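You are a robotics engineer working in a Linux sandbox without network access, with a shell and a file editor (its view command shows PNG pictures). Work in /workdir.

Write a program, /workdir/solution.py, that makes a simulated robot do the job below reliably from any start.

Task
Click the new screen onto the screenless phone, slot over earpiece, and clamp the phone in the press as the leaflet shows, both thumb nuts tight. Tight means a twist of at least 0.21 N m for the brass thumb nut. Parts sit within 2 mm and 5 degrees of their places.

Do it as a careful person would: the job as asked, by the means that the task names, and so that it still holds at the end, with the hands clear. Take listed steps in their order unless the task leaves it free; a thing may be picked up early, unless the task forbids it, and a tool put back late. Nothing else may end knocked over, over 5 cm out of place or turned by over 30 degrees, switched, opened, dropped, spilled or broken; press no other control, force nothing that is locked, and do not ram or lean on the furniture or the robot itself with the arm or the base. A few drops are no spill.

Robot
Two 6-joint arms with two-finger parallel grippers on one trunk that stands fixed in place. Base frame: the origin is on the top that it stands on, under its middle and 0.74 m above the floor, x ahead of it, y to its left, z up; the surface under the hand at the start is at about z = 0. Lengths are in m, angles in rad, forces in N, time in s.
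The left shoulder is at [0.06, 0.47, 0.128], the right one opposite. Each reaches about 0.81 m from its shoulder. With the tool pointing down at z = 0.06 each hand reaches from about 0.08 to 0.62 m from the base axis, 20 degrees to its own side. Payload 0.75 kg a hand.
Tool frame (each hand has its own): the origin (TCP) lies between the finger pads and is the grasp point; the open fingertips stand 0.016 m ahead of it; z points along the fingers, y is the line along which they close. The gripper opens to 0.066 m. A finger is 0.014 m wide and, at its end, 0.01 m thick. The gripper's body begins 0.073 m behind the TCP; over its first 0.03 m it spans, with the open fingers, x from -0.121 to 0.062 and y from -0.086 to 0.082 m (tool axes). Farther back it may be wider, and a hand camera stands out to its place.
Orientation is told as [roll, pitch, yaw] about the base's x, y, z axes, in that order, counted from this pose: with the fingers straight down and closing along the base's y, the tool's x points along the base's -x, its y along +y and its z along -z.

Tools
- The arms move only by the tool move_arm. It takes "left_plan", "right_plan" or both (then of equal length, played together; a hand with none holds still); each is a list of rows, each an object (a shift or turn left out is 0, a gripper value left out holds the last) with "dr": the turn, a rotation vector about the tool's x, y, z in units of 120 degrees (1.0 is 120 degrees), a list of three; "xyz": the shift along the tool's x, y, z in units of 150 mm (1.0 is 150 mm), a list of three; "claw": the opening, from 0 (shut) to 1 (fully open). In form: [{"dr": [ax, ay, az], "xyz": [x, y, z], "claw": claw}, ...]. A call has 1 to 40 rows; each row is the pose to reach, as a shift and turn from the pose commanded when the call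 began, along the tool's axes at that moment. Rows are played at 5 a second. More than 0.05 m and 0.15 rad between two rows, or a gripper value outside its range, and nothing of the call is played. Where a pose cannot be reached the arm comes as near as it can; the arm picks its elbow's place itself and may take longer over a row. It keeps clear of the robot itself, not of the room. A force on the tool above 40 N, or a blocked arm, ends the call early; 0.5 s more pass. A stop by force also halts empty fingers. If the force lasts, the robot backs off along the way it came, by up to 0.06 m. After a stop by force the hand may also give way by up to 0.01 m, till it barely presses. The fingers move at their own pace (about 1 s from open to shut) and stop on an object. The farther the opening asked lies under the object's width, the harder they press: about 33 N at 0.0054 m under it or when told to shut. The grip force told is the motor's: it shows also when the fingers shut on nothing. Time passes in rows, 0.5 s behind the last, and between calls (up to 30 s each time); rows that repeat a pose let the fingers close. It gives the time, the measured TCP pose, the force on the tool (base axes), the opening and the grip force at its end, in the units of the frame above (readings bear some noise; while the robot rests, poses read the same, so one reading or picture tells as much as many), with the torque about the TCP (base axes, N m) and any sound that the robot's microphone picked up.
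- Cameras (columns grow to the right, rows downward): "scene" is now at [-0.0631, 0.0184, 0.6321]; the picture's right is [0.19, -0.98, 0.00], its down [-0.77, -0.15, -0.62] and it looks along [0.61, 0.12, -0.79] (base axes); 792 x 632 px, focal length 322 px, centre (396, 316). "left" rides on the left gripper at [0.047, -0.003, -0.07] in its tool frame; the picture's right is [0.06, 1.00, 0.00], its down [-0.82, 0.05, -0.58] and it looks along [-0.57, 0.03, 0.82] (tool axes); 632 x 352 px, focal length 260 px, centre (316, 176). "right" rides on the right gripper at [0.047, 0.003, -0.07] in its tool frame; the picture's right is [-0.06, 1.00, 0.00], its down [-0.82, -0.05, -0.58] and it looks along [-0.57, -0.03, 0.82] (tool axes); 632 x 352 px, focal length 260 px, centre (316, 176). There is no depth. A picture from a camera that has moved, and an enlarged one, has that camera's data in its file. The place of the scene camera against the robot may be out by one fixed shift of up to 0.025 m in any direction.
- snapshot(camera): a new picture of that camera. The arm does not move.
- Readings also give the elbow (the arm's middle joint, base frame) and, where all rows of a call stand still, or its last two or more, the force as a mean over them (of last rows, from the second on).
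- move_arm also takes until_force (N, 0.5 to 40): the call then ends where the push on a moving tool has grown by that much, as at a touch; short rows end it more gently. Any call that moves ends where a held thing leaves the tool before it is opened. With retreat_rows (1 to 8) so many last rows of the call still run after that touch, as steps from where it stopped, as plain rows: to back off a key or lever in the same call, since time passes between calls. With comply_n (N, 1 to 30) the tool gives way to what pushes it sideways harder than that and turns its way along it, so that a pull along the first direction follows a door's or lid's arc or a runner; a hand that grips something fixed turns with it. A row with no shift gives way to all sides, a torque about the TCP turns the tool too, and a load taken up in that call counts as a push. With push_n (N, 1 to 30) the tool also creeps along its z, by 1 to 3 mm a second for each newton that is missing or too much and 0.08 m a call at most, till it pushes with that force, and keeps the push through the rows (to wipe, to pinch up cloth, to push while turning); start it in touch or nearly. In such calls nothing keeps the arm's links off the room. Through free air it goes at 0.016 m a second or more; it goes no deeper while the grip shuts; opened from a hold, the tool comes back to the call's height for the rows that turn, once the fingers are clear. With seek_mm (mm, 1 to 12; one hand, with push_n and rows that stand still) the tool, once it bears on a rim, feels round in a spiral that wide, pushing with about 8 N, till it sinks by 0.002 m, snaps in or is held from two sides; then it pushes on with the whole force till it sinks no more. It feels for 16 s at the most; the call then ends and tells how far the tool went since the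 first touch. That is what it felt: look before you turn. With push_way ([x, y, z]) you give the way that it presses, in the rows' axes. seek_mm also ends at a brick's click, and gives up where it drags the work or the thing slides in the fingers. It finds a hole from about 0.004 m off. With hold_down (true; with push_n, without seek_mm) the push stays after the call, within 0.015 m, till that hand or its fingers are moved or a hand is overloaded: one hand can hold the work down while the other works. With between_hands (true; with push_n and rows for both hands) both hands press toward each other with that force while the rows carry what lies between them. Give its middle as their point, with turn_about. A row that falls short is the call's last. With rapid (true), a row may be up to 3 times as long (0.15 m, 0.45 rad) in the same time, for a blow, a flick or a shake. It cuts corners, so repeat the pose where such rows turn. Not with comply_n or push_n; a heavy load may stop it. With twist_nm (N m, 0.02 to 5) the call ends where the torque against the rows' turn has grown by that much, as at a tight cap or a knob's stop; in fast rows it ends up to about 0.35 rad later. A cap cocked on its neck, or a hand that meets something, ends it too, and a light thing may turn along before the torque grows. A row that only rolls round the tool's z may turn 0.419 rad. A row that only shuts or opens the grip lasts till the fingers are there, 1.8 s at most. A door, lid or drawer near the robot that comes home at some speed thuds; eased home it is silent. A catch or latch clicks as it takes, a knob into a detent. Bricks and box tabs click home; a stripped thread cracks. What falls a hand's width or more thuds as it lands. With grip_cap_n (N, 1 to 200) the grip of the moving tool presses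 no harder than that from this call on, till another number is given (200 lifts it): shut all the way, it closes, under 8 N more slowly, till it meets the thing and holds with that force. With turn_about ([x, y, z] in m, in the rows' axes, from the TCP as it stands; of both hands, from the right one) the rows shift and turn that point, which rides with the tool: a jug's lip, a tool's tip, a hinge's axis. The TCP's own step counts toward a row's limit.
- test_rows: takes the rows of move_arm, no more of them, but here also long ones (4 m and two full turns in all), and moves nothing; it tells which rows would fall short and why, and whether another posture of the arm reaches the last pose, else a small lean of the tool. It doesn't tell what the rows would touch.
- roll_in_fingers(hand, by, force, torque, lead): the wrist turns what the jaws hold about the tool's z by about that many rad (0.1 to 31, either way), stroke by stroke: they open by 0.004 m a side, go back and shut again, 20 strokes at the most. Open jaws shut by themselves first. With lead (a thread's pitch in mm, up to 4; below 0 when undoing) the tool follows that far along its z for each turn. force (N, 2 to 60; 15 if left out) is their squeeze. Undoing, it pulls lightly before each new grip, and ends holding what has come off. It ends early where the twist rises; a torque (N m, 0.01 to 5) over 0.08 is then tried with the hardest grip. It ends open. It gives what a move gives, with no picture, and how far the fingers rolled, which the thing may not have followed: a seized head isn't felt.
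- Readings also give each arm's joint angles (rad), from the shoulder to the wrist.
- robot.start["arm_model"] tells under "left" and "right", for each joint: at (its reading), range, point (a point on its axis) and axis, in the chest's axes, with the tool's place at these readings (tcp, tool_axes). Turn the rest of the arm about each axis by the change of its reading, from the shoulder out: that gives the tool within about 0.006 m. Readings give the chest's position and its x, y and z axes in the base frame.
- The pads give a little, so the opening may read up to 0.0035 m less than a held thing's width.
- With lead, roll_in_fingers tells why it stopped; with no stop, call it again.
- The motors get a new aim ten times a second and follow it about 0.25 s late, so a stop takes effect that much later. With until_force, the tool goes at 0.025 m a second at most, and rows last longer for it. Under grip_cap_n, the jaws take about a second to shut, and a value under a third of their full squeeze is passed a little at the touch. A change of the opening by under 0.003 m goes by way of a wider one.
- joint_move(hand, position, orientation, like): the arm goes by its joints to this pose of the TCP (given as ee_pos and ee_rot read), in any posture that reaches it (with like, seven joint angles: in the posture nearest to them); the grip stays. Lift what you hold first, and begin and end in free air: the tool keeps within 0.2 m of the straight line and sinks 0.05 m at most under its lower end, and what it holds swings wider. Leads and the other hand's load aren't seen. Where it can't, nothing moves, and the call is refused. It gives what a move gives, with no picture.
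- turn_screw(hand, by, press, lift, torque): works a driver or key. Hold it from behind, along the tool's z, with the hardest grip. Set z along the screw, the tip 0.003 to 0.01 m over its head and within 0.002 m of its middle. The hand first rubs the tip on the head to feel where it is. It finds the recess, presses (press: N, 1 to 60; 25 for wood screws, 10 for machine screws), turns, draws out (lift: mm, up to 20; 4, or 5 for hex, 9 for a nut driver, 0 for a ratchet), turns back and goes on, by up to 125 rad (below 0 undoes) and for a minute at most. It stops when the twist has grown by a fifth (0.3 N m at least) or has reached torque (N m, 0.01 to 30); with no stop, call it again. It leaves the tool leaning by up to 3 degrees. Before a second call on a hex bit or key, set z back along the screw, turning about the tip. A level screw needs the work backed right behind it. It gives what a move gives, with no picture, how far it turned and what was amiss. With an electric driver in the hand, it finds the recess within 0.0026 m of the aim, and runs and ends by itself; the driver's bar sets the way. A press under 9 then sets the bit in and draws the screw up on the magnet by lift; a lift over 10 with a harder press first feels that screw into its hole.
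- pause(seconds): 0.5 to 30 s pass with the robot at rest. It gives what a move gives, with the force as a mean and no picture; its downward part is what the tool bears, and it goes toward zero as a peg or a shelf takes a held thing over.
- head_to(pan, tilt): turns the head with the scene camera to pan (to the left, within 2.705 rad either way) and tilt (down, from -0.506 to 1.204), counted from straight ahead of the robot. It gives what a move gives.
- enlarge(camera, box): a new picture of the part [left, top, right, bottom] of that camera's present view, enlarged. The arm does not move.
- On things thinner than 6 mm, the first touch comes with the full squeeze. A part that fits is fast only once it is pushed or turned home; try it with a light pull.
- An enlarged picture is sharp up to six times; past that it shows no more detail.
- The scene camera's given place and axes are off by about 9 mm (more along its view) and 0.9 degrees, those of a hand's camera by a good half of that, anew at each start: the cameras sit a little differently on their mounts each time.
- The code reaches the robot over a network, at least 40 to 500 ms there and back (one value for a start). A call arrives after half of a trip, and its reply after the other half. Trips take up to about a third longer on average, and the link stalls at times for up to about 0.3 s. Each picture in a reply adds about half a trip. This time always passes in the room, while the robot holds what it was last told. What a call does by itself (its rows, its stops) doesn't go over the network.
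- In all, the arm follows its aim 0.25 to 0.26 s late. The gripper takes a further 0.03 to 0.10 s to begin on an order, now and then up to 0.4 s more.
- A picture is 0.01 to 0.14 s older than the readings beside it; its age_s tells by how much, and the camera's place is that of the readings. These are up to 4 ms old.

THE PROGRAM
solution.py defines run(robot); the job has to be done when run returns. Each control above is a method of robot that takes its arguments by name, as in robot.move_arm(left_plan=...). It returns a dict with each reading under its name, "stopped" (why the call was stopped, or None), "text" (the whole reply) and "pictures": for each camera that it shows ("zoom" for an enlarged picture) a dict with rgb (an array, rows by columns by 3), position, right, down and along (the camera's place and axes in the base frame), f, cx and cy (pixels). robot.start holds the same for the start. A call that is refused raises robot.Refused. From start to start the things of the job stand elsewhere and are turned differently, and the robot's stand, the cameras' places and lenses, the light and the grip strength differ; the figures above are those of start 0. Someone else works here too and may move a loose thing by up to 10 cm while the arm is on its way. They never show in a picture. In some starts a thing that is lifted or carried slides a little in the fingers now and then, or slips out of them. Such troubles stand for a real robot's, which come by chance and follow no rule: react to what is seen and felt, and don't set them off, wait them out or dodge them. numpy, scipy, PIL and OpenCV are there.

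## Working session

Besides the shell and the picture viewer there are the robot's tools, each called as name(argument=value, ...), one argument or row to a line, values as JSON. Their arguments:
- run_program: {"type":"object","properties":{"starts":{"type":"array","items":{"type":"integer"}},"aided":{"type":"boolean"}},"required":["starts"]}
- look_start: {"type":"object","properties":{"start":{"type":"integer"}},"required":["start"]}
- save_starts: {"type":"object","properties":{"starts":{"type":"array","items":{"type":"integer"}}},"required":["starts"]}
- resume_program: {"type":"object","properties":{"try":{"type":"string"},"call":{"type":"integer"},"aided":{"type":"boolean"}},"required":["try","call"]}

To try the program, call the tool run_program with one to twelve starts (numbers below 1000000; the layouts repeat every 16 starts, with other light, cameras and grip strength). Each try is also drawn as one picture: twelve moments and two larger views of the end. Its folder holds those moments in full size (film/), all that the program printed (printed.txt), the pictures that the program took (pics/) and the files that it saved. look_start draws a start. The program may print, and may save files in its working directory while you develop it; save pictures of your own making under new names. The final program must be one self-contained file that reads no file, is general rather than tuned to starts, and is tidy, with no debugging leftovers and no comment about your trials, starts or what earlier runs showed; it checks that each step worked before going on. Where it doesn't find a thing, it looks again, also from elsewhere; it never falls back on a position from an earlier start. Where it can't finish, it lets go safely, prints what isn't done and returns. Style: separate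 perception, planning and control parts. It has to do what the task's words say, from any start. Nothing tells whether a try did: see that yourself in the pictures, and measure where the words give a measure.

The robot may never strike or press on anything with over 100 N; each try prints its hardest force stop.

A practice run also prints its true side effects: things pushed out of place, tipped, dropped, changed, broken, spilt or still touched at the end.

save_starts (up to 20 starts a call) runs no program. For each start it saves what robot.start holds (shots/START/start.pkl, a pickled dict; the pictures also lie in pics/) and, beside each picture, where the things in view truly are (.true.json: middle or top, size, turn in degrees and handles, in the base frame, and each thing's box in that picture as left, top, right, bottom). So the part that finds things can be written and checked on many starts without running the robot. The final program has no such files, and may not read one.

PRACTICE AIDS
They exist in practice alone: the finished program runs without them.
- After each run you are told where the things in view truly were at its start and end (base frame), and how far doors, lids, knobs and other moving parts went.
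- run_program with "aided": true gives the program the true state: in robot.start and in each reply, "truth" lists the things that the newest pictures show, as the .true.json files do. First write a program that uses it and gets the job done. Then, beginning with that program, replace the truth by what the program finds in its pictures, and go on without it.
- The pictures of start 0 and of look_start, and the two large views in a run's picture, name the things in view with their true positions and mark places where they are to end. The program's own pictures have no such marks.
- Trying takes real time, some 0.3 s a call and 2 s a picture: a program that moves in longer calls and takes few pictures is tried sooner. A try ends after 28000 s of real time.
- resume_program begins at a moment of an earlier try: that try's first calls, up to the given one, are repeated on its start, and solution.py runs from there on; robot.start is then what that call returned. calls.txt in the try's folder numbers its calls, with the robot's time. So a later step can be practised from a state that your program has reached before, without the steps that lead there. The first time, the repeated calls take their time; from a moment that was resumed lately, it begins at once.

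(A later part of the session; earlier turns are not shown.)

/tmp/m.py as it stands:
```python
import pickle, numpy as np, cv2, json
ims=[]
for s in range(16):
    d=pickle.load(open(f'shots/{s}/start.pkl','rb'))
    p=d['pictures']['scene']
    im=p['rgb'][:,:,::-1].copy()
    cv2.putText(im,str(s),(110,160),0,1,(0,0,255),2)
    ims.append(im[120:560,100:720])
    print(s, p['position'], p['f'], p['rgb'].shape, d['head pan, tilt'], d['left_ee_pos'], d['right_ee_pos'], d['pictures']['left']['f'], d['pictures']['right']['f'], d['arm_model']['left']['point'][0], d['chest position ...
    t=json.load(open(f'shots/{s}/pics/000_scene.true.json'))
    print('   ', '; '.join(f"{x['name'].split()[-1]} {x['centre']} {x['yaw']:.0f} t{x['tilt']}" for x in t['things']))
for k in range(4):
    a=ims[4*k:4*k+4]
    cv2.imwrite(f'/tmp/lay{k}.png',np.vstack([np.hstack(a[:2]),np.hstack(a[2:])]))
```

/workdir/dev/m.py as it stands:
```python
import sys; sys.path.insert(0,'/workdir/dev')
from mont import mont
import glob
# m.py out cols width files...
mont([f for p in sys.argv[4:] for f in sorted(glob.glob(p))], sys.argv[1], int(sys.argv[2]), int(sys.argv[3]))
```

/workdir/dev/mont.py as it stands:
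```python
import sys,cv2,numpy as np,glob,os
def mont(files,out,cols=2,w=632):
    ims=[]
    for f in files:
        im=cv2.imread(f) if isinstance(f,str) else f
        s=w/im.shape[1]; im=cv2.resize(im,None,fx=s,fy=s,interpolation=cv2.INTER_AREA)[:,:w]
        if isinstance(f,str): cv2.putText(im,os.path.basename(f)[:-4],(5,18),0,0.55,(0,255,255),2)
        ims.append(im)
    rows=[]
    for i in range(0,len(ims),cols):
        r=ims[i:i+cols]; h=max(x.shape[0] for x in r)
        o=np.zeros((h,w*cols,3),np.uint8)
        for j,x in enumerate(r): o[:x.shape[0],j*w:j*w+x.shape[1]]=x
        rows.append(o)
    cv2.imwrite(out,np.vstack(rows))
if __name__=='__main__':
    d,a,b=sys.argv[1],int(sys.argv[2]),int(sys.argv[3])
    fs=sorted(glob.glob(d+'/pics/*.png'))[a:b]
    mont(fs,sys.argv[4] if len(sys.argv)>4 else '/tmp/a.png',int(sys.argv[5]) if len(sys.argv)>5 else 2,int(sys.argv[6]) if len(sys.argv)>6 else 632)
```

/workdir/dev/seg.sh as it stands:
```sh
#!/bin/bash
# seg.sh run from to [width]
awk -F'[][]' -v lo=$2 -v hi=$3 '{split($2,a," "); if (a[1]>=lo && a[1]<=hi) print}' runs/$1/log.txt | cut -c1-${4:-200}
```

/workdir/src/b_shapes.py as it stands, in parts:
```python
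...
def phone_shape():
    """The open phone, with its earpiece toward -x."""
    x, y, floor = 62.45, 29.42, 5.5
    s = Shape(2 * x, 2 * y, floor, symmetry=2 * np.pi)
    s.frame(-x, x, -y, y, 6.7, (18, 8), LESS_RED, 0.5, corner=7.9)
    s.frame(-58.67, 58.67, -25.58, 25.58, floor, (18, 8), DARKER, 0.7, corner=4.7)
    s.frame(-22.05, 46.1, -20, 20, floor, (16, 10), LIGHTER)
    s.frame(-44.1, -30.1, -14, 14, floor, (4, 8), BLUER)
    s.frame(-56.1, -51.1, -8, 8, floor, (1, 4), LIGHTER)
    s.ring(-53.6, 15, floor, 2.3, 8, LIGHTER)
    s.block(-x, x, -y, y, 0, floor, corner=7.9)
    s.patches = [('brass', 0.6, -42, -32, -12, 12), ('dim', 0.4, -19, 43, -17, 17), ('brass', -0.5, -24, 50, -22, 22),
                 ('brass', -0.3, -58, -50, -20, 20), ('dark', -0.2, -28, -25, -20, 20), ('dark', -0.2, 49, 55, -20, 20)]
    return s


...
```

```bash
cd /workdir; dev/seg.sh 038_start13 0 14 260; dev/seg.sh 038_start13 52 92 215 | grep -v "c.press"
```

```text
[  0    3s] left mount (1.28 -0.21 -6.23 | 0.08 -0.38 -0.07)
[  0    3s] right mount (0.96 -1.82 2.35 | -0.40 -0.58 -0.12)
[  0    3s] === step 0 look at the bench
[  5   24s] find mould True (101.8 230.6 8.0 | -4.1 -3.9 29.1) f.mould:1.00/227
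[  6   30s] find plate True (361.3 268.8 11.1 | 0.5 -0.1 74.5) f.plate:0.99/152
[  7   39s] find pad True (281.8 290.7 11.4 | 0.2 -0.1 74.4) f.pad:0.98/152
[  8   57s] find screen True (243.3 -234.1 16.8 | 0.1 -0.2 -76.8) f.screen:1.00/156
[  9   65s] find phone True (161.4 -255.3 13.6 | 0.1 -0.2 -76.8) f.phone:1.00/222
[  9   66s] find nut False (0.0 0.0 0.0 | 0.0 0.0 0.0) f.phone:1.00/222
[  9   66s] find nut False (0.0 0.0 0.0 | 0.0 0.0 0.0) f.phone:1.00/222
[  9   66s]    press (285.3 8.4 0.3 | 0.1 -0.1 89.2)
[  9   66s]    mould (101.9 230.5 12.1 | -3.4 -3.7 29.0)
[  9   66s]    plate (360.8 268.3 14.0 | 0.0 0.0 74.5)
[  9   66s]    pad (282.2 290.9 14.0 | 0.0 0.0 74.4)
[  9   66s]    screen (244.1 -234.8 14.0 | 0.0 0.0 -76.8)
[  9   66s]    phone (161.0 -254.9 14.0 | 0.0 0.0 -76.8)
[ 10   74s]     l travel/get_ready 21 rows; at (285.9 139.2 158.4 | -0.0 0.2 -90.1) lag [-1.2  2.   2.8 -2.3 -1.4 -3. ] F [-0.5, 1.9, -1.1] Tz 0.0 gap 66.1
[ 11   78s] align  True {} hand moved (0.02 -0.00 -4.20 | 1.74 -2.60 -1.03) err (0.02 -0.00 -4.20 | 1.74 -2.60 -1.03)
[ 11   78s]        c.press:0.81/240 c.screen:0.85/156 c.phone:0.72/222
[ 11   78s] === saved state 1 at call 11
[ 11   78s] === step 1 put the mould on the studs
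[ 11   78s] plan mould ('0.46', 'left', 'grasp', '(4.0 0.0 12.8 | 0.0 0.0 0.0)', 'goal', '(272.7 14.3 14.0 | 0.0 0.0 -90.8)')
[ 12   85s]     l travel/pick 17 rows; at (83.9 233.5 84.1 | 3.5 3.8 -151.1) lag [ 4.   4.8 -2.4 -1.6 -2.6  1.8] F [-0.1, -0.4, -0.7] Tz 0.0 gap 66.1
[ 13   87s] part mould True {} hand moved (-0.36 -2.68 -2.23 | 0.28 -1.14 -0.28) err (-1.84 -4.84 -4.78 | 0.44 -3.16 -2.06)
[ 13   87s]        c.mould:0.98/107
[ 13   87s]        tip in part [-2.    1.54 58.46]
[ 14   90s]     l go/pick 6 rows; at (83.9 235.4 42.2 | 3.5 3.6 -151.1) lag [-0.9  0.7  1.1  2.5 -4.  -3.9] F [-0.1, -1.2, -0.1] Tz -0.01 gap 66.1
[ 52  213s] stack phone True {} hand moved (-1.30 -0.78 -1.81 | 0.09 0.81 0.31) err (1.95 -10.81 2.24 | 1.20 3.29 1.36)
[ 52  213s]        part moved (0.04 0.02 -0.01 | -0.30 0.09 -0.02) in press (0.0 -0.3 43.5 | -0.2 -0.8 179.3) in hand (-2.9 -0.1 -11.8 | -0.2 0.3 -179.9)
[ 53  218s]     r go/bring_over 3 rows; at (271.2 16.7 42.2 | -0.2 0.5 88.8) lag [ 2.3 -3.1  4.3 -1.2  1.5  4.2] F [-0.1, 1.0, -1.3] Tz -0.02 gap 58.5
[ 54  220s]     r nudge/settle 3 rows; at (272.3 18.6 42.4 | -0.5 -0.1 88.8) lag [ 0.1 -0.7  0.5  3.2 -1.6  0.5] F [1.5, 3.4, -1.1] Tz 0.0 gap 58.5
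[ 56  223s] stack phone True {} hand moved (-0.12 0.13 0.31 | -0.06 -0.09 -0.02) err (1.97 -10.49 2.75 | 1.10 3.18 1.18)
[ 56  223s]        part moved (0.03 -0.00 0.05 | 0.02 -0.04 0.03) in press (1.6 0.5 30.0 | 0.4 0.3 179.7) in hand (-3.0 -0.1 -11.8 | -0.1 0.3 -179.9)
[ 57  225s]     r nudge/settle 3 rows; at (272.0 18.6 42.1 | -0.4 -0.2 88.9) lag [ 0.2 -0.6  1.1  4.5 -0.4 -1.8] F [0.5, 1.1, -1.4] Tz 0.03 gap 58.5
[ 58  226s]     r nudge/settle 3 rows; at (273.8 17.3 42.3 | -1.0 0.1 88.9) lag [-0.2 -1.2  1.7 -5.7  0.6  0.9] F [1.9, 2.9, -1.3] Tz 0.01 gap 58.5
[ 59  228s]     r nudge/settle 3 rows; at (272.2 18.0 41.1 | -0.6 -0.0 88.8) lag [ 0.6  2.   0.6  1.3 -1.7  0.1] F [0.9, 0.9, -1.8] Tz -0.01 gap 58.5
[ 61  231s] stack phone True {} hand moved (0.10 -0.11 0.01 | -0.08 -0.09 0.09) err (2.06 -10.59 2.74 | 1.03 3.09 1.27)
[ 61  231s]        part moved (0.01 -0.00 0.01 | 0.08 -0.02 0.01) in press (0.8 0.3 29.0 | 0.5 0.2 179.7) in hand (-3.0 -0.1 -11.8 | -0.1 0.3 -179.9)
[ 62  233s]     r sink/enter 5 rows; at (272.3 16.5 36.3 | -0.3 0.5 88.5) lag [-0.4 -6.   0.5 -1.8  1.9  4. ] F [1.3, 3.7, 0.3] Tz 0.08 gap 58.5
[ 64  237s] stack phone True {} hand moved (-0.16 -0.02 0.06 | 0.02 -0.05 -0.09) err (1.86 -10.63 2.72 | 1.06 3.03 1.18)
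[ 64  237s]        part moved (0.03 -0.01 0.04 | -0.05 -0.52 -0.02) in press (-0.7 0.3 24.2 | 0.3 -0.9 179.5) in hand (-3.0 -0.1 -11.7 | -0.1 -0.3 -179.9)
[ 65  239s]     r sink/enter 5 rows; at (271.9 15.2 35.9 | -0.3 0.9 88.6) lag [-0.  -5.4  0.5 -1.   6.3  0.4] F [-1.2, -2.7, 0.2] Tz 0.03 gap 58.5
[ 67  242s] stack phone True {} hand moved (0.06 0.02 -0.38 | 0.01 0.06 -0.03) err (1.88 -10.61 2.28 | 1.07 3.09 1.16)
[ 67  242s]        part moved (0.06 0.00 0.06 | -0.05 -0.03 -0.01) in press (-2.3 0.7 24.4 | 0.2 -1.4 179.5) in hand (-3.1 -0.1 -11.7 | -0.2 -0.3 -179.9)
[ 68  243s]     r go/enter 3 rows; at (271.8 16.1 41.3 | -0.1 -0.1 89.0) lag [ 0.3  0.   1.5 -0.1  2.4  1.4] F [-0.4, -1.9, -1.5] Tz 0.0 gap 58.5
[ 69  245s]     r nudge/settle 3 rows; at (272.0 17.1 41.2 | -0.2 -0.4 89.0) lag [ 0.3 -0.2  0.5  0.3  1.9 -0.8] F [1.0, 1.8, -1.3] Tz 0.0 gap 58.5
[ 71  248s] stack phone True {} hand moved (-0.13 0.02 0.13 | -0.05 -0.00 0.08) err (1.86 -10.52 2.55 | 0.99 3.09 1.21)
[ 71  248s]        part moved (-0.05 -0.00 -0.05 | 0.01 0.02 -0.01) in press (0.1 0.7 29.0 | 0.1 -0.0 179.8) in hand (-3.0 -0.1 -11.7 | -0.2 -0.3 -179.9)
[ 72  250s]     r sink/enter 5 rows; at (271.8 15.1 35.9 | 0.1 0.4 88.7) lag [-0.8 -5.6  1.3 -1.2  4.2  3.4] F [0.3, 0.8, -0.4] Tz 0.0 gap 58.5
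[ 74  254s] stack phone True {} hand moved (-0.58 -0.27 -0.04 | 0.04 -0.19 -0.02) err (1.24 -10.81 2.42 | 1.05 2.91 1.20)
[ 74  254s]        part moved (-0.00 -0.00 0.02 | -0.04 -0.59 -0.02) in press (-1.6 0.6 23.9 | -0.2 -1.2 179.6) in hand (-3.0 -0.1 -11.7 | -0.2 -0.9 -179.9)
[ 75  256s]     r sink/enter 5 rows; at (271.9 15.8 35.5 | 0.0 0.1 88.9) lag [ 0.3 -6.2  3.1  0.  -4.4 -2.9] F [0.5, 0.1, -0.6] Tz 0.07 gap 58.5
[ 77  259s] stack phone True {} hand moved (0.57 0.20 0.03 | -0.06 0.20 -0.03) err (1.84 -10.58 2.45 | 0.97 3.11 1.16)
[ 77  259s]        part moved (0.03 0.01 0.03 | 0.02 -0.02 -0.00) in press (-2.1 0.9 23.5 | -0.2 -1.3 179.8) in hand (-3.0 -0.1 -11.6 | -0.2 -0.9 -179.9)
[ 78  262s]     r go/enter 3 rows; at (270.9 16.2 40.2 | 0.1 -0.7 89.3) lag [ 0.7  4.  -1.9  2.9  3.4 -3.6] F [-0.8, -0.5, -1.7] Tz -0.01 gap 58.5
[ 79  265s]     r nudge/settle 3 rows; at (271.6 15.5 38.7 | -0.3 -0.9 88.9) lag [  0.2  -2.   14.1  -0.6 -11.3   4.1] F [1.2, 3.0, -0.9] Tz 0.02 gap 58.5
[ 80  267s]     r nudge/settle 3 rows; at (271.9 16.1 42.0 | -0.6 -1.7 89.1) lag [-0.3 -6.7 10.4  0.5 -8.5 -0.4] F [0.5, 2.3, -1.0] Tz -0.02 gap 58.5
[ 82  271s] stack phone True {} hand moved (0.07 0.02 0.37 | 0.06 0.07 -0.04) err (1.98 -10.43 3.10 | 0.99 3.15 1.04)
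[ 82  271s]        part moved (-0.00 -0.01 -0.02 | -0.05 0.02 0.01) in press (-0.9 0.6 29.5 | 0.6 0.7 -180.0) in hand (-3.0 -0.1 -11.7 | -0.2 -0.9 -179.9)
[ 83  275s]     r sink/enter 5 rows; at (271.1 15.4 36.6 | -0.5 -1.1 89.1) lag [ 1.3 -6.5  0.6 -1.  -0.6  2.4] F [0.1, 0.3, 0.6] Tz 0.02 gap 58.5
[ 85  279s] stack phone True {} hand moved (0.12 -0.25 -0.20 | -0.04 -0.06 0.05) err (2.07 -10.68 2.82 | 0.96 3.09 1.09)
[ 85  279s]        part moved (0.07 0.01 0.06 | -0.03 -0.28 -0.00) in press (-1.8 1.2 24.8 | 0.3 -0.1 179.9) in hand (-3.1 -0.1 -11.6 | -0.3 -1.1 -179.9)
[ 86  282s]     r sink/enter 5 rows; at (271.9 15.5 35.5 | -0.5 -1.1 89.0) lag [-0.4 -2.7 -3.1 -0.8  0.7 -0.1] F [0.9, 0.1, 0.4] Tz 0.01 gap 58.5
[ 88  286s] stack phone True {} hand moved (0.15 0.33 -0.05 | 0.02 -0.01 0.01) err (2.22 -10.34 2.75 | 0.98 3.09 1.10)
[ 88  286s]        part moved (0.05 -0.01 0.05 | -0.12 -1.01 -0.01) in press (-1.8 1.0 23.6 | 0.2 -1.2 179.9) in hand (-3.2 -0.1 -11.6 | -0.4 -2.2 -179.9)
[ 89  289s]     r go/enter 3 rows; at (270.9 15.0 39.5 | -0.2 -1.9 89.1) lag [ 0.2  1.4  5.1  1.2 -0.9  1.9] F [0.6, 0.4, -2.3] Tz -0.01 gap 58.5
[ 89  289s] Trying again: the phone does not go in.
[ 90  298s]     r travel/carry 20 rows; at (146.2 -248.6 39.6 | -0.4 -2.0 103.3) lag [ 3.3 -9.2  4.7 -2.5  7.6  2. ] F [-1.4, -1.0, -0.8] Tz -0.01 gap 58.5
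[ 91  303s]     r go/set_down 7 rows; at (146.2 -247.9 25.5 | -0.3 -2.1 103.5) lag [  0.9 -10.8   2.6   2.5  10.2  -7.6] F [-2.1, -4.5, 10.2] Tz 0.03 gap 58.5
[ 92  305s]     r grip/let_go/set_down 1 rows; at (146.7 -247.6 25.6 | -0.4 -2.1 103.1) lag [  2.2 -10.    1.6  -1.7   9.5   3.7] F [0.0, -1.3, 1.4] Tz 0.01 gap 66.1
```

```bash
cd /workdir; grep -E "TRUTH|Trying|TURN|nut in press|heard" runs/039_start14/log.txt | sed -E "s/\('new w[^)]*\),? ?//; s/\('red p[^)]*\),? ?//; s/'brass', //g; s/moved.*//" | cut -c1-190
```

```text
[179  267s]    TRUTH placed [([-0.126, 0.07], -148.0, 0, [0.062, 0.078])]
[200  306s]    TRUTH placed [([-0.127, 0.07], -149.0, 0, [0.062, 0.078])]
[221  347s]    TRUTH placed [([-0.126, 0.07], -150.0, 2, [0.062, 0.079])]
[244  392s] Trying again: the nut is not to be seen in the press.
[277  484s]    TRUTH placed [([-0.124, 0.063], -125.0, 0, [0.055, 0.071])]
[280  488s]        nut in press (-83.9 0.2 56.2 | -0.2 0.1 -0.0) 
[284  494s]    TRUTH roll -2.21 wound -2.207 [([-0.124, 0.063], -125.0, 0, [0.055, 0.071])]
[287  500s]    TRUTH roll 2.21 wound 2.205 [([-0.124, 0.062], -19.0, 0, [0.054, 0.07])]
[289  504s]    TRUTH roll -2.21 wound -2.206 [([-0.124, 0.062], -19.0, 0, [0.054, 0.07])]
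[292  510s]    TRUTH roll 2.21 wound 2.200 [([-0.124, 0.061], 92.0, 0, [0.053, 0.069])]
[294  514s]    TRUTH roll -2.21 wound -2.203 [([-0.124, 0.061], 92.0, 0, [0.053, 0.069])]
[297  520s]    TRUTH roll 2.21 wound 2.204 [([-0.124, 0.06], -159.0, 0, [0.052, 0.068])]
[299  524s]    TRUTH roll -2.21 wound -2.206 [([-0.124, 0.06], -159.0, 0, [0.052, 0.068])]
[302  530s]    TRUTH roll 2.21 wound 2.200 [([-0.124, 0.059], -54.0, 0, [0.051, 0.067])]
[304  534s]    TRUTH roll -2.21 wound -2.205 [([-0.124, 0.059], -54.0, 0, [0.051, 0.067])]
[307  540s]    TRUTH roll 2.21 wound 2.208 [([-0.124, 0.059], 56.0, 0, [0.051, 0.067])]
[309  544s]    TRUTH roll -2.21 wound -2.213 [([-0.124, 0.059], 56.0, 0, [0.051, 0.067])]
[312  551s]    TRUTH roll 2.21 wound 2.203 [([-0.124, 0.058], 163.0, 0, [0.05, 0.066])]
[314  555s]    TRUTH roll -2.21 wound -2.209 [([-0.124, 0.058], 163.0, 0, [0.05, 0.066])]
[317  563s]    TRUTH roll 2.21 wound 2.201 [([-0.124, 0.057], -89.0, 0, [0.049, 0.065])]
[319  568s]    TRUTH roll -2.21 wound -2.210 [([-0.124, 0.057], -89.0, 0, [0.049, 0.065])]
[322  575s]    TRUTH roll 2.21 wound 2.205 [([-0.124, 0.056], 19.0, 0, [0.048, 0.064])]
[324  579s]    TRUTH roll 0.00 wound 0.004 [([-0.124, 0.056], 19.0, 0, [0.048, 0.064])]
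[326  583s]        nut in press (-83.9 0.2 48.3 | -0.2 0.1 -0.0) 
[369  680s] Trying again: the nut does not go in.
[416  781s]    TRUTH placed [([-0.124, 0.056], 20.0, 0, [0.048, 0.064]), ([0.044, 0.063], -28.0, 0, [0.055, 0.071])]
[421  795s]        nut in press (84.1 0.2 56.5 | -0.2 0.1 -0.0) 
[425  802s]    TRUTH roll -2.21 wound -2.211 [([-0.124, 0.056], 20.0, 0, [0.048, 0.064]), ([0.044, 0.063], -28.0, 0, [0.055, 0.071])]
[428  811s]    TRUTH roll 2.21 wound 2.205 [([-0.124, 0.056], 20.0, 0, [0.048, 0.064]), ([0.044, 0.062], 78.0, 0, [0.054, 0.07])]
[430  815s]    TRUTH roll -2.21 wound -2.208 [([-0.124, 0.056], 20.0, 0, [0.048, 0.064]), ([0.044, 0.062], 78.0, 0, [0.054, 0.07])]
[433  821s]    TRUTH roll 2.21 wound 2.205 [([-0.124, 0.056], 20.0, 0, [0.048, 0.064]), ([0.044, 0.061], -173.0, 0, [0.053, 0.069])]
[435  825s]    TRUTH roll -2.21 wound -2.207 [([-0.124, 0.056], 20.0, 0, [0.048, 0.064]), ([0.044, 0.061], -173.0, 0, [0.053, 0.069])]
[438  832s]    TRUTH roll 2.21 wound 2.208 [([-0.124, 0.056], 20.0, 0, [0.048, 0.064]), ([0.044, 0.06], -67.0, 0, [0.052, 0.068])]
[440  836s]    TRUTH roll -2.21 wound -2.209 [([-0.124, 0.056], 20.0, 0, [0.048, 0.064]), ([0.044, 0.06], -67.0, 0, [0.052, 0.068])]
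[443  843s]    TRUTH roll 2.21 wound 2.199 [([-0.124, 0.056], 20.0, 0, [0.048, 0.064]), ([0.044, 0.059], 42.0, 0, [0.051, 0.067])]
[445  847s]    TRUTH roll -2.21 wound -2.215 [([-0.124, 0.056], 20.0, 0, [0.048, 0.064]), ([0.044, 0.059], 42.0, 0, [0.051, 0.067])]
[449  855s]    TRUTH roll 2.21 wound 2.204 [([-0.124, 0.056], 20.0, 0, [0.048, 0.064]), ([0.044, 0.059], 149.0, 0, [0.051, 0.067])]
[451  859s]    TRUTH roll -2.21 wound -2.208 [([-0.124, 0.056], 20.0, 0, [0.048, 0.064]), ([0.044, 0.059], 149.0, 0, [0.051, 0.067])]
[454  866s]    TRUTH roll 2.21 wound 2.201 [([-0.124, 0.056], 20.0, 0, [0.048, 0.064]), ([0.044, 0.058], -104.0, 0, [0.05, 0.066])]
[456  871s]    TRUTH roll -2.21 wound -2.212 [([-0.124, 0.056], 20.0, 0, [0.048, 0.064]), ([0.044, 0.058], -105.0, 0, [0.05, 0.066])]
[459  878s]    TRUTH roll 2.21 wound 2.203 [([-0.124, 0.056], 20.0, 0, [0.048, 0.064]), ([0.044, 0.057], 4.0, 0, [0.049, 0.065])]
[461  883s]    TRUTH roll -2.21 wound -2.210 [([-0.124, 0.056], 20.0, 0, [0.048, 0.064]), ([0.044, 0.057], 4.0, 0, [0.049, 0.065])]
[464  890s]    TRUTH roll 2.21 wound 2.203 [([-0.124, 0.056], 20.0, 0, [0.048, 0.064]), ([0.044, 0.056], 109.0, 0, [0.048, 0.064])]
[466  894s]    TRUTH roll 0.00 wound 0.006 [([-0.124, 0.056], 20.0, 0, [0.048, 0.064]), ([0.044, 0.056], 109.0, 0, [0.048, 0.064])]
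[468  897s]        nut in press (84.1 0.2 49.3 | -0.2 0.1 -0.0) 
[475  906s] TURN 1 (0.8, False) 0.06 z 48.25
[476  907s]    TRUTH turned [([-0.124, 0.056], 20.0, 0, [0.048, 0.064]), ([0.044, 0.056], 63.0, 0, [0.048, 0.064])]
[487  928s] TURN 0 (0.8, False) 0.07 z 48.22
[488  929s]    TRUTH turned [([-0.124, 0.056], -26.0, 0, [0.048, 0.064]), ([0.044, 0.056], 63.0, 0, [0.048, 0.064])]
[498  950s] TURN 1 (0.8, False) 0.05 z 48.25
[499  951s]    TRUTH turned [([-0.124, 0.056], -26.0, 0, [0.048, 0.064]), ([0.044, 0.056], 17.0, 0, [0.048, 0.064])]
[510  972s] TURN 0 (0.8, False) 0.07 z 48.22
[511  974s]    TRUTH turned [([-0.124, 0.056], -72.0, 0, [0.048, 0.064]), ([0.044, 0.056], 17.0, 0, [0.048, 0.064])]
[521  996s] TURN 1 (0.8, False) 0.08 z 48.25
[522  997s]    TRUTH turned [([-0.124, 0.056], -72.0, 0, [0.048, 0.064]), ([0.044, 0.055], -29.0, 0, [0.047, 0.063])]
[533 1019s] TURN 0 (0.8, False) 0.11 z 48.22
[534 1020s]    TRUTH turned [([-0.124, 0.055], -118.0, 0, [0.047, 0.063]), ([0.044, 0.055], -29.0, 0, [0.047, 0.063])]
[539 1035s]        nut in press (84.1 0.2 49.2 | -0.2 0.1 -0.0) 
[554 1058s] TURN 1 (0.8, True) 0.36 z 48.25
[555 1059s]    TRUTH turned [([-0.124, 0.055], -118.0, 0, [0.047, 0.063]), ([0.044, 0.055], -77.0, 0, [0.047, 0.063])]
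[560 1071s]        nut in press (-84.0 -0.1 48.6 | -0.2 0.1 -0.0) 
[579 1101s] TURN 0 (0.8, True) 0.35 z 48.22
[580 1103s]    TRUTH turned [([-0.124, 0.055], 170.0, 0, [0.047, 0.063]), ([0.044, 0.055], -77.0, 0, [0.047, 0.063])]
[591 1166s] TURN 1 (0.8, False) 0.35 z 48.25
[592 1168s]    TRUTH turned [([-0.124, 0.055], 170.0, 0, [0.047, 0.063]), ([0.044, 0.055], -98.0, 0, [0.047, 0.063])]
```

```bash
cd /workdir; dev/seg.sh 039_start14 156 205 200 | cut -c1-205
```

```text
[156  215s]     l travel/park 27 rows; at (298.8 469.9 220.9 | -0.1 -0.2 0.3) lag [-0.6 -6.8  2.5  0.9  0.3  4.8] F [-1.1, 0.1, -1.4] Tz 0.0 gap 60.9
[158  220s]     r travel/pick 19 rows; at (230.6 -122.1 78.5 | 0.1 0.2 59.8) lag [-4.5  0.1 -3.   1.4  6.  -1.4] F [0.1, 0.8, 0.2] Tz 0.02 gap 43.6
[159  222s] part nut True {} hand moved (-0.07 -2.32 -0.07 | -1.12 -0.09 0.00) err (-0.06 -4.45 -0.91 | -3.79 1.33 2.59)
[159  222s]        c.nut:0.96/78
[159  222s]        tip in part [-4.05 -3.45 62.82]
[160  224s]     r go/pick 5 rows; at (230.4 -121.0 38.4 | 0.2 0.1 59.9) lag [-3.8  3.6 -3.9  3.7  1.7 -4.8] F [2.3, 3.2, -0.2] Tz 0.02 gap 43.6
[161  225s] part nut True {} hand moved (-0.16 0.66 -0.34 | -0.01 -0.12 0.00) err (-0.07 -4.58 -1.13 | -3.47 1.27 2.94)
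[161  225s]        c.nut:0.94/79
[161  225s]        tip in part [-3.02 -0.06 22.89]
[162  227s]     r go/pick 7 rows; at (229.8 -121.2 17.9 | 0.1 -0.0 59.7) lag [-2.2  0.3 -0.8  2.6 -0.2  2.3] F [0.0, -0.9, -1.4] Tz 0.04 gap 43.6
[163  228s]     r grip/pick/attempt 1 rows; at (229.8 -121.4 18.1 | 0.1 0.1 59.8) lag [-2.5  0.4 -1.8  3.   2.6 -0.4] F [-0.2, -1.4, 0.2] Tz 0.0 gap 29.1
[164  230s]     r travel/carry 6 rows; at (236.6 -118.3 80.5 | 0.3 0.1 59.7) lag [ 2.7  0.9 -6.8  3.6  6.5  4.1] F [0.9, 2.4, -0.3] Tz -0.01 gap 29.1
[165  232s] held nut True c.nut:0.99/74 moved (0.31 -0.44 -0.16 | 0.53 -0.31 -0.00) in hand (0.2 -0.0 -18.2 | 0.4 -0.4 0.2)
[166  236s]     r go/bring_over 10 rows; at (323.3 -120.6 94.0 | -0.4 0.4 59.9) lag [-3.7 -0.4 -2.   0.8  3.3 -3.7] F [-0.9, -1.5, -2.1] Tz 0.01 gap 29.1
[166  236s] === saved state 1166 at call 166
[168  241s] stack nut True {} hand moved (0.13 3.16 4.74 | 2.03 0.58 -1.04) err (-0.70 0.84 3.63 | -1.65 1.39 1.14)
[168  241s]        c.press:0.75/72 c.mould:0.89/31 c.pad:0.85/13 c.plate:0.45/48 c.nut:0.94/74 f.press:0.77/135 f.mould:0.96/65 f.phone:0.20/20 f.screen:1.00/19 f.pad:0.72/53 f.plate:0.43/105
[168  241s]        part moved (-0.30 -0.02 0.32 | -0.27 0.38 -0.00) in press (-84.1 1.6 71.8 | -2.5 1.0 -29.0) in hand (-0.1 -0.0 -17.9 | 0.1 -0.0 0.2)
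[169  245s]     r go/bring_over 3 rows; at (322.4 -118.9 84.6 | -0.2 0.2 59.7) lag [ 1.6  1.8 -9.3 -2.1 10.7  5.7] F [-1.8, -1.9, -0.7] Tz -0.03 gap 29.1
[171  248s] stack nut True {} hand moved (-0.22 -0.16 -0.03 | 0.07 0.05 -0.11) err (-1.24 0.67 3.23 | -1.58 1.38 1.12)
[171  248s]        c.press:0.71/71 c.mould:0.81/28 c.pad:0.74/13 c.plate:0.42/48 c.nut:0.98/74 f.press:0.75/136 f.mould:0.96/65 f.phone:0.25/20 f.screen:1.00/19 f.pad:0.62/49 f.plate:0.55/105
[171  248s]        part moved (0.03 -0.00 -0.02 | 0.07 -0.01 0.00) in press (-83.1 -0.1 67.2 | -0.4 0.2 -30.1) in hand (-0.1 -0.0 -17.9 | 0.2 -0.0 0.2)
[172  250s]     r sink/enter 5 rows; at (322.5 -119.6 75.2 | -0.2 1.4 59.8) lag [-1.  -5.4 -0.   0.5 -1.8 -1.2] F [-2.4, -3.0, -0.7] Tz 0.05 gap 29.1
[174  254s] stack nut True {} hand moved (-0.09 -0.27 -0.12 | 0.06 0.20 -0.09) err (-1.30 0.42 3.00 | -1.52 1.57 1.02)
[174  254s]        c.press:0.63/72 c.mould:0.69/27 c.pad:0.88/11 c.plate:0.23/43 c.nut:0.97/75 f.press:0.75/135 f.mould:0.96/65 f.phone:0.20/20 f.screen:1.00/19 f.pad:0.47/46 f.plate:0.56/104
[174  254s]        part moved (-0.03 -0.08 0.13 | -0.19 -0.18 0.00) in press (-84.4 -0.0 57.9 | -0.5 1.4 -30.0) in hand (-0.1 -0.1 -17.8 | 0.0 -0.2 0.2)
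[175  256s]     r grip/let_go/place 1 rows; at (322.8 -119.4 75.4 | -0.2 1.6 59.9) lag [-0.9 -4.8 -1.3  0.5 -1.1 -1.1] F [-0.8, -1.4, 0.0] Tz -0.02 gap 36.0
[176  257s]     r go/let_go 5 rows; at (323.7 -119.0 110.6 | -0.1 1.5 59.9) lag [-2.1  1.8 -3.6  2.5  0.7 -2.2] F [0.4, 1.7, -1.2] Tz -0.03 gap 36.0
[178  263s] stack nut True {} hand moved (0.82 -1.79 -6.81 | -1.63 -0.28 1.22) err (-0.79 -1.12 -3.84 | -3.20 1.27 2.01)
[178  263s]        c.press:0.91/85 c.mould:0.51/33 c.plate:0.57/57 c.nut:0.94/79 f.press:0.79/139 f.mould:0.96/65 f.phone:0.30/20 f.screen:1.00/16 f.pad:0.75/40 f.plate:0.45/127 f.nut:0.90/53
[178  263s]        part moved (-0.58 -0.89 9.14 | 0.30 -1.96 -0.07) in press (-85.1 -0.6 64.9 | -0.2 -0.6 -30.0) in hand (-0.2 -0.2 -53.0 | -1.4 -1.8 1.5)
[179  267s]    TRUTH placed [('red p', [-0.041, 0.057], -90.0, 0, [0.052, 0.062]), ('new w', [-0.04, 0.029], -90.0, 0, [0.028, 0.03]), ('brass', [-0.126, 0.07], -148.0, 0, [0.062, 0.078])]
[179  267s] plan nut ('0.07', 'right', 'grasp', '(0.0 0.0 17.8 | 0.0 0.0 0.0)', 'goal', '(322.3 -119.8 55.3 | 0.0 0.0 60.1)')
[180  268s]     r travel/pick 5 rows; at (324.2 -120.8 143.2 | 0.2 -0.8 60.2) lag [-2.9 -0.5 -2.6  2.8 -1.5 -5.6] F [1.1, 0.6, 0.6] Tz -0.02 gap 44.1
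[181  270s] part nut True {} hand moved (0.49 -1.87 0.34 | -1.66 -0.55 -0.01) err (-0.03 -3.06 -3.30 | -4.92 0.65 2.02)
[181  270s]        c.nut:0.98/78
[181  270s]        tip in part [-2.8  -2.06 62.56]
[182  271s]     r go/pick 5 rows; at (322.7 -121.8 103.8 | 0.1 -0.4 59.9) lag [-0.  -1.3  0.2  0.   3.5  2.2] F [-1.8, -2.9, -0.8] Tz -0.01 gap 44.1
[183  273s] part nut True {} hand moved (0.28 0.69 -1.54 | -0.09 -0.31 -0.00) err (0.10 -2.25 -3.28 | -4.32 0.61 2.15)
[183  273s]        c.nut:0.95/79
[183  273s]        tip in part [-4.76  0.77 25.07]
[184  275s]     r go/pick 7 rows; at (323.2 -122.5 81.3 | 0.2 -0.4 60.4) lag [-2.4 -0.4  4.1  1.1 -1.3 -8.1] F [0.6, 0.5, 0.0] Tz -0.02 gap 44.1
[185  276s]     r grip/pick/attempt 1 rows; at (323.5 -122.1 81.3 | 0.1 -0.6 60.0) lag [-1.7 -0.6  4.2 -1.  -3.8  0.7] F [1.1, 1.7, -0.5] Tz -0.01 gap 28.7
[186  278s]     r go/bring_over 3 rows; at (325.2 -123.9 90.0 | -0.1 -0.8 60.0) lag [-5.1 -5.   5.2 -1.4 -4.9 -5.1] F [0.0, -0.9, -1.1] Tz -0.05 gap 28.7
[186  278s] === saved state 1186 at call 186
[188  283s] stack nut True {} hand moved (-2.59 2.48 6.54 | 2.48 2.44 -1.09) err (-2.59 0.50 3.41 | -1.78 3.04 1.06)
[188  283s]        c.press:0.67/70 c.mould:0.83/27 c.plate:0.41/48 c.nut:0.98/73 f.press:0.81/135 f.mould:0.96/65 f.phone:0.15/20 f.screen:1.00/10 f.pad:0.69/33 f.plate:0.55/105
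[188  283s]        part moved (-0.49 -0.86 -0.47 | 0.22 0.46 0.00) in press (-85.1 -2.3 66.6 | -2.5 2.1 -29.0) in hand (0.1 -0.0 -17.4 | 0.3 0.5 0.1)
[189  286s]     r go/bring_over 3 rows; at (322.8 -121.2 82.3 | -0.4 -0.5 59.8) lag [-1.7 -2.4  3.7 -3.  -2.5  2.1] F [-1.7, -1.2, -1.9] Tz 0.0 gap 28.7
[190  287s]     r nudge/settle 3 rows; at (322.0 -119.4 82.7 | 0.0 -0.7 59.9) lag [-0.   1.3 -2.7  2.7  4.4 -4. ] F [1.0, -0.5, -0.3] Tz -0.01 gap 28.7
[192  290s] stack nut True {} hand moved (0.30 -0.29 0.03 | 0.12 0.04 0.00) err (-2.85 0.29 3.46 | -1.52 3.02 1.17)
[192  290s]        c.press:0.69/71 c.mould:0.87/32 c.pad:0.25/8 c.plate:0.47/46 c.nut:0.97/73 f.press:0.85/135 f.mould:0.96/65 f.phone:0.20/20 f.screen:1.00/14 f.pad:0.78/27 f.plate:0.54/105
[192  290s]        part moved (-0.03 0.00 0.04 | 0.06 0.03 -0.00) in press (-83.7 0.3 65.7 | -0.0 -0.2 -30.1) in hand (0.1 -0.0 -17.3 | 0.3 0.5 0.1)
[193  292s]     r sink/enter 5 rows; at (322.8 -120.5 74.9 | -0.1 0.4 60.0) lag [-1.7 -3.2 -4.7 -1.4  2.5 -3.3] F [-2.3, -0.8, 3.3] Tz -0.02 gap 28.7
[195  296s] stack nut True {} hand moved (-0.01 -0.11 -0.02 | -0.00 -0.10 0.04) err (-2.83 0.23 3.33 | -1.53 2.90 1.20)
[195  296s]        c.press:0.65/70 c.mould:0.84/28 c.pad:0.46/19 c.plate:0.48/42 c.nut:0.94/74 f.press:0.85/135 f.mould:0.96/65 f.phone:0.20/20 f.screen:1.00/18 f.pad:0.71/56 f.plate:0.57/103
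[195  296s]        part moved (0.02 -0.01 0.01 | -0.03 -0.06 0.00) in press (-84.7 -0.4 58.0 | -0.0 0.7 -30.1) in hand (0.1 -0.0 -17.3 | 0.3 0.4 0.1)
[196  297s]     r grip/let_go/place 1 rows; at (322.9 -120.5 75.0 | -0.1 0.3 60.0) lag [-1.7 -3.3 -4.8 -1.4  2.8 -3.3] F [-0.3, 0.3, -0.9] Tz 0.0 gap 36.2
[197  298s]     r go/let_go 5 rows; at (324.9 -120.4 109.5 | -0.1 0.1 59.8) lag [-3.5  1.3 -0.7 -0.1 -5.2  0.1] F [-1.9, -0.5, -0.8] Tz 0.04 gap 36.2
[199  304s] stack nut True {} hand moved (3.52 0.01 2.37 | -0.06 -2.70 0.80) err (1.65 -0.08 3.58 | -2.27 -0.34 2.12)
[199  304s]        c.press:0.85/82 c.mould:0.93/32 c.pad:0.92/13 c.plate:0.49/57 c.nut:0.81/79 f.press:0.86/136 f.mould:0.97/65 f.phone:0.20/20 f.screen:1.00/19 f.pad:0.85/49 f.plate:0.50/119 f.nut:0.
[199  304s]        part moved (-1.92 -2.49 0.43 | -6.46 -1.14 -0.17) in press (-87.6 -1.6 56.2 | -6.5 -0.4 -30.2) in hand (-1.8 -0.9 -51.4 | -6.1 2.2 1.0)
[200  306s]    TRUTH placed [('red p', [-0.04, 0.057], -90.0, 0, [0.052, 0.062]), ('new w', [-0.04, 0.029], -90.0, 0, [0.028, 0.03]), ('brass', [-0.127, 0.07], -149.0, 0, [0.062, 0.078])]
[200  306s] plan nut ('0.06', 'right', 'grasp', '(0.0 0.0 17.8 | 0.0 0.0 0.0)', 'goal', '(322.3 -119.8 55.3 | 0.0 0.0 60.1)')
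[201  308s]     r travel/pick 6 rows; at (323.5 -123.8 133.0 | -6.2 -0.3 59.7) lag [-3.5  0.7  0.6 -0.1  1.   0.5] F [0.0, 0.2, 0.1] Tz -0.01 gap 44.1
[202  310s] part nut True {} hand moved (-0.48 4.97 3.77 | 3.76 0.03 -0.10) err (1.79 4.24 6.12 | 0.87 -0.03 1.93)
[202  310s]        c.nut:0.96/79
[202  310s]        tip in part [-3.68 -4.01 57.3 ]
[203  311s]     r go/pick 5 rows; at (319.7 -121.3 95.9 | -6.3 -0.4 60.2) lag [ 1.9 -2.5 -1.9 -0.6  4.5 -2.2] F [-0.4, -1.1, 0.5] Tz -0.04 gap 44.1
[204  313s] part nut True {} hand moved (0.41 -1.12 0.77 | 0.46 -0.15 0.00) err (0.85 0.76 5.34 | -0.04 0.75 1.84)
[204  313s]        c.nut:0.93/79
[204  313s]        tip in part [-4.42 -0.73 23.91]
[205  315s]     r go/pick 7 rows; at (322.8 -121.2 72.6 | -6.3 -0.4 60.1) lag [ 1.9  4.7 -4.5 -1.9 -0.7 -0.3] F [0.6, -0.4, -1.3] Tz 0.02 gap 44.1
```

```bash
cd /workdir; dev/seg.sh 038_start13 26 34 215 | grep -E "in press|c.press"; dev/seg.sh 038_start13 48 66 215 | grep -E "c.press"; dev/seg.sh 038_start13 110 135 215 | grep -E "in press|sink|c.press"; python3 dev/m.py /tmp/a.png 2 950 runs/038_start13/fit_064_stack.jpg runs/038_start13/fit_067_stack.jpg
```

```text
[ 26  132s]        c.press:0.86/14 c.mould:0.94/105 f.press:0.91/144 f.mould:0.99/147
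[ 26  132s]        part moved (0.07 0.02 -0.03 | 0.02 0.00 0.03) in press (-0.4 -0.7 63.8 | -0.2 -0.4 -179.8) in hand (-4.1 0.1 -12.5 | -0.8 0.1 -0.2)
[ 29  139s]        c.press:0.92/38 c.mould:0.85/102 f.press:0.88/148 f.mould:0.93/148
[ 29  139s]        part moved (-0.07 -0.02 -0.04 | 0.10 -0.10 -0.01) in press (0.8 0.3 51.6 | -0.6 0.7 -179.9) in hand (-4.1 0.0 -12.5 | -0.7 0.0 -0.2)
[ 34  151s]        c.press:0.85/98 c.mould:0.96/98 f.press:0.87/231 f.mould:0.98/189
[ 34  151s]        part moved (0.09 -0.06 0.14 | -0.27 0.14 -0.22) in press (0.2 -0.1 13.8 | -0.1 0.1 179.8) in hand (-4.5 -2.3 -51.2 | -0.9 0.5 -0.5)
[ 52  213s]        c.press:0.83/76 c.phone:0.95/177 f.press:0.90/224 f.mould:0.88/156 f.phone:0.97/106
[ 56  223s]        c.press:0.91/89 c.mould:0.67/15 c.phone:0.98/177 f.press:0.90/215 f.mould:0.95/133 f.phone:0.98/106
[ 61  231s]        c.press:0.91/87 c.mould:0.71/24 c.phone:0.98/177 f.press:0.90/214 f.mould:0.95/140 f.phone:0.98/106
[ 64  237s]        c.press:0.87/82 c.mould:0.88/46 c.phone:1.00/177 f.press:0.91/209 f.mould:0.96/129 f.phone:0.98/106
[112  411s]        c.press:0.84/93 c.mould:1.00/8 c.phone:0.99/177 f.press:0.87/217 f.mould:0.90/149 f.phone:0.98/111
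[112  411s]        part moved (0.10 0.01 0.06 | -0.17 0.05 -0.01) in press (-0.4 1.5 39.4 | -0.4 -0.4 180.0) in hand (-3.0 -0.1 -10.4 | -0.0 0.4 -179.9)
[115  422s]        c.press:0.91/85 c.mould:0.52/23 c.phone:0.99/177 f.press:0.91/213 f.mould:0.95/142 f.phone:0.99/108
[115  422s]        part moved (-0.04 0.00 -0.02 | -0.03 -0.03 0.01) in press (-0.4 1.2 29.7 | 0.1 -0.4 180.0) in hand (-2.9 -0.1 -10.5 | -0.0 0.4 -179.9)
[116  427s]     r sink/enter 5 rows; at (271.8 15.8 34.1 | 0.2 1.4 89.1) lag [-0.6 -1.3 -5.  -2.   4.6  0. ] F [-0.3, -1.5, -2.3] Tz 0.04 gap 58.6
[118  431s]        c.press:0.90/80 c.mould:0.96/51 c.phone:0.99/177 f.press:0.92/204 f.mould:0.96/127 f.phone:0.99/97
[118  431s]        part moved (0.04 -0.00 0.03 | -0.01 0.15 -0.01) in press (-1.8 1.1 23.6 | -0.2 -1.0 179.9) in hand (-3.0 -0.1 -10.4 | -0.1 0.5 -179.9)
[119  436s]     r sink/enter 5 rows; at (271.6 15.5 34.3 | 0.2 1.4 89.1) lag [-0.1 -5.   0.6  0.  -0.3 -0.1] F [0.6, -1.3, -1.2] Tz 0.07 gap 58.6
[121  440s]        c.press:0.88/82 c.mould:0.92/51 c.phone:0.99/177 f.press:0.91/204 f.mould:0.94/127 f.phone:0.99/96
[121  440s]        part moved (-0.04 -0.00 -0.02 | 0.01 -0.02 -0.00) in press (-1.9 1.1 23.6 | -0.1 -1.1 179.9) in hand (-2.9 -0.1 -10.4 | -0.0 0.5 -180.0)
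[125  450s]        c.press:0.88/85 c.mould:0.59/29 c.phone:0.99/177 f.press:0.91/209 f.mould:0.90/130 f.phone:0.98/104
[125  450s]        part moved (-0.03 -0.01 -0.03 | 0.03 -0.00 0.02) in press (0.9 1.3 27.9 | 0.4 -0.0 -180.0) in hand (-2.9 -0.1 -10.5 | -0.0 0.5 -179.9)
[128  458s]        c.press:0.86/85 c.mould:0.63/27 c.phone:0.99/177 f.press:0.91/209 f.mould:0.90/135 f.phone:0.98/105
[128  458s]        part moved (0.05 0.01 0.04 | -0.04 -0.00 0.00) in press (0.1 0.8 28.1 | 0.6 -0.3 180.0) in hand (-3.0 -0.1 -10.4 | -0.1 0.5 -179.9)
[129  463s]     r sink/enter 5 rows; at (271.6 16.1 32.4 | -0.2 1.4 89.2) lag [-0.5  0.3 -2.  -0.5  2.6 -2.5] F [2.3, 5.4, 4.9] Tz 0.03 gap 58.6
[131  467s]        c.press:0.92/77 c.mould:0.91/51 c.phone:1.00/177 f.press:0.90/197 f.mould:0.94/125 f.phone:0.99/96
[131  467s]        part moved (-0.14 -0.01 -0.00 | -0.07 1.18 -0.02) in press (-0.9 0.8 22.0 | 0.2 0.2 -179.9) in hand (-2.8 -0.1 -10.4 | -0.1 1.7 -180.0)
[135  476s]        c.press:0.87/110 c.mould:0.94/59 c.phone:1.00/176 f.press:0.91/231 f.mould:0.96/162 f.phone:0.94/125
[135  476s]        part moved (-0.06 -0.03 0.01 | -0.65 0.11 0.10) in press (-0.9 0.8 21.7 | -0.4 0.3 -179.9) in hand (-2.2 -1.6 -44.7 | -0.8 1.7 -179.7)
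```

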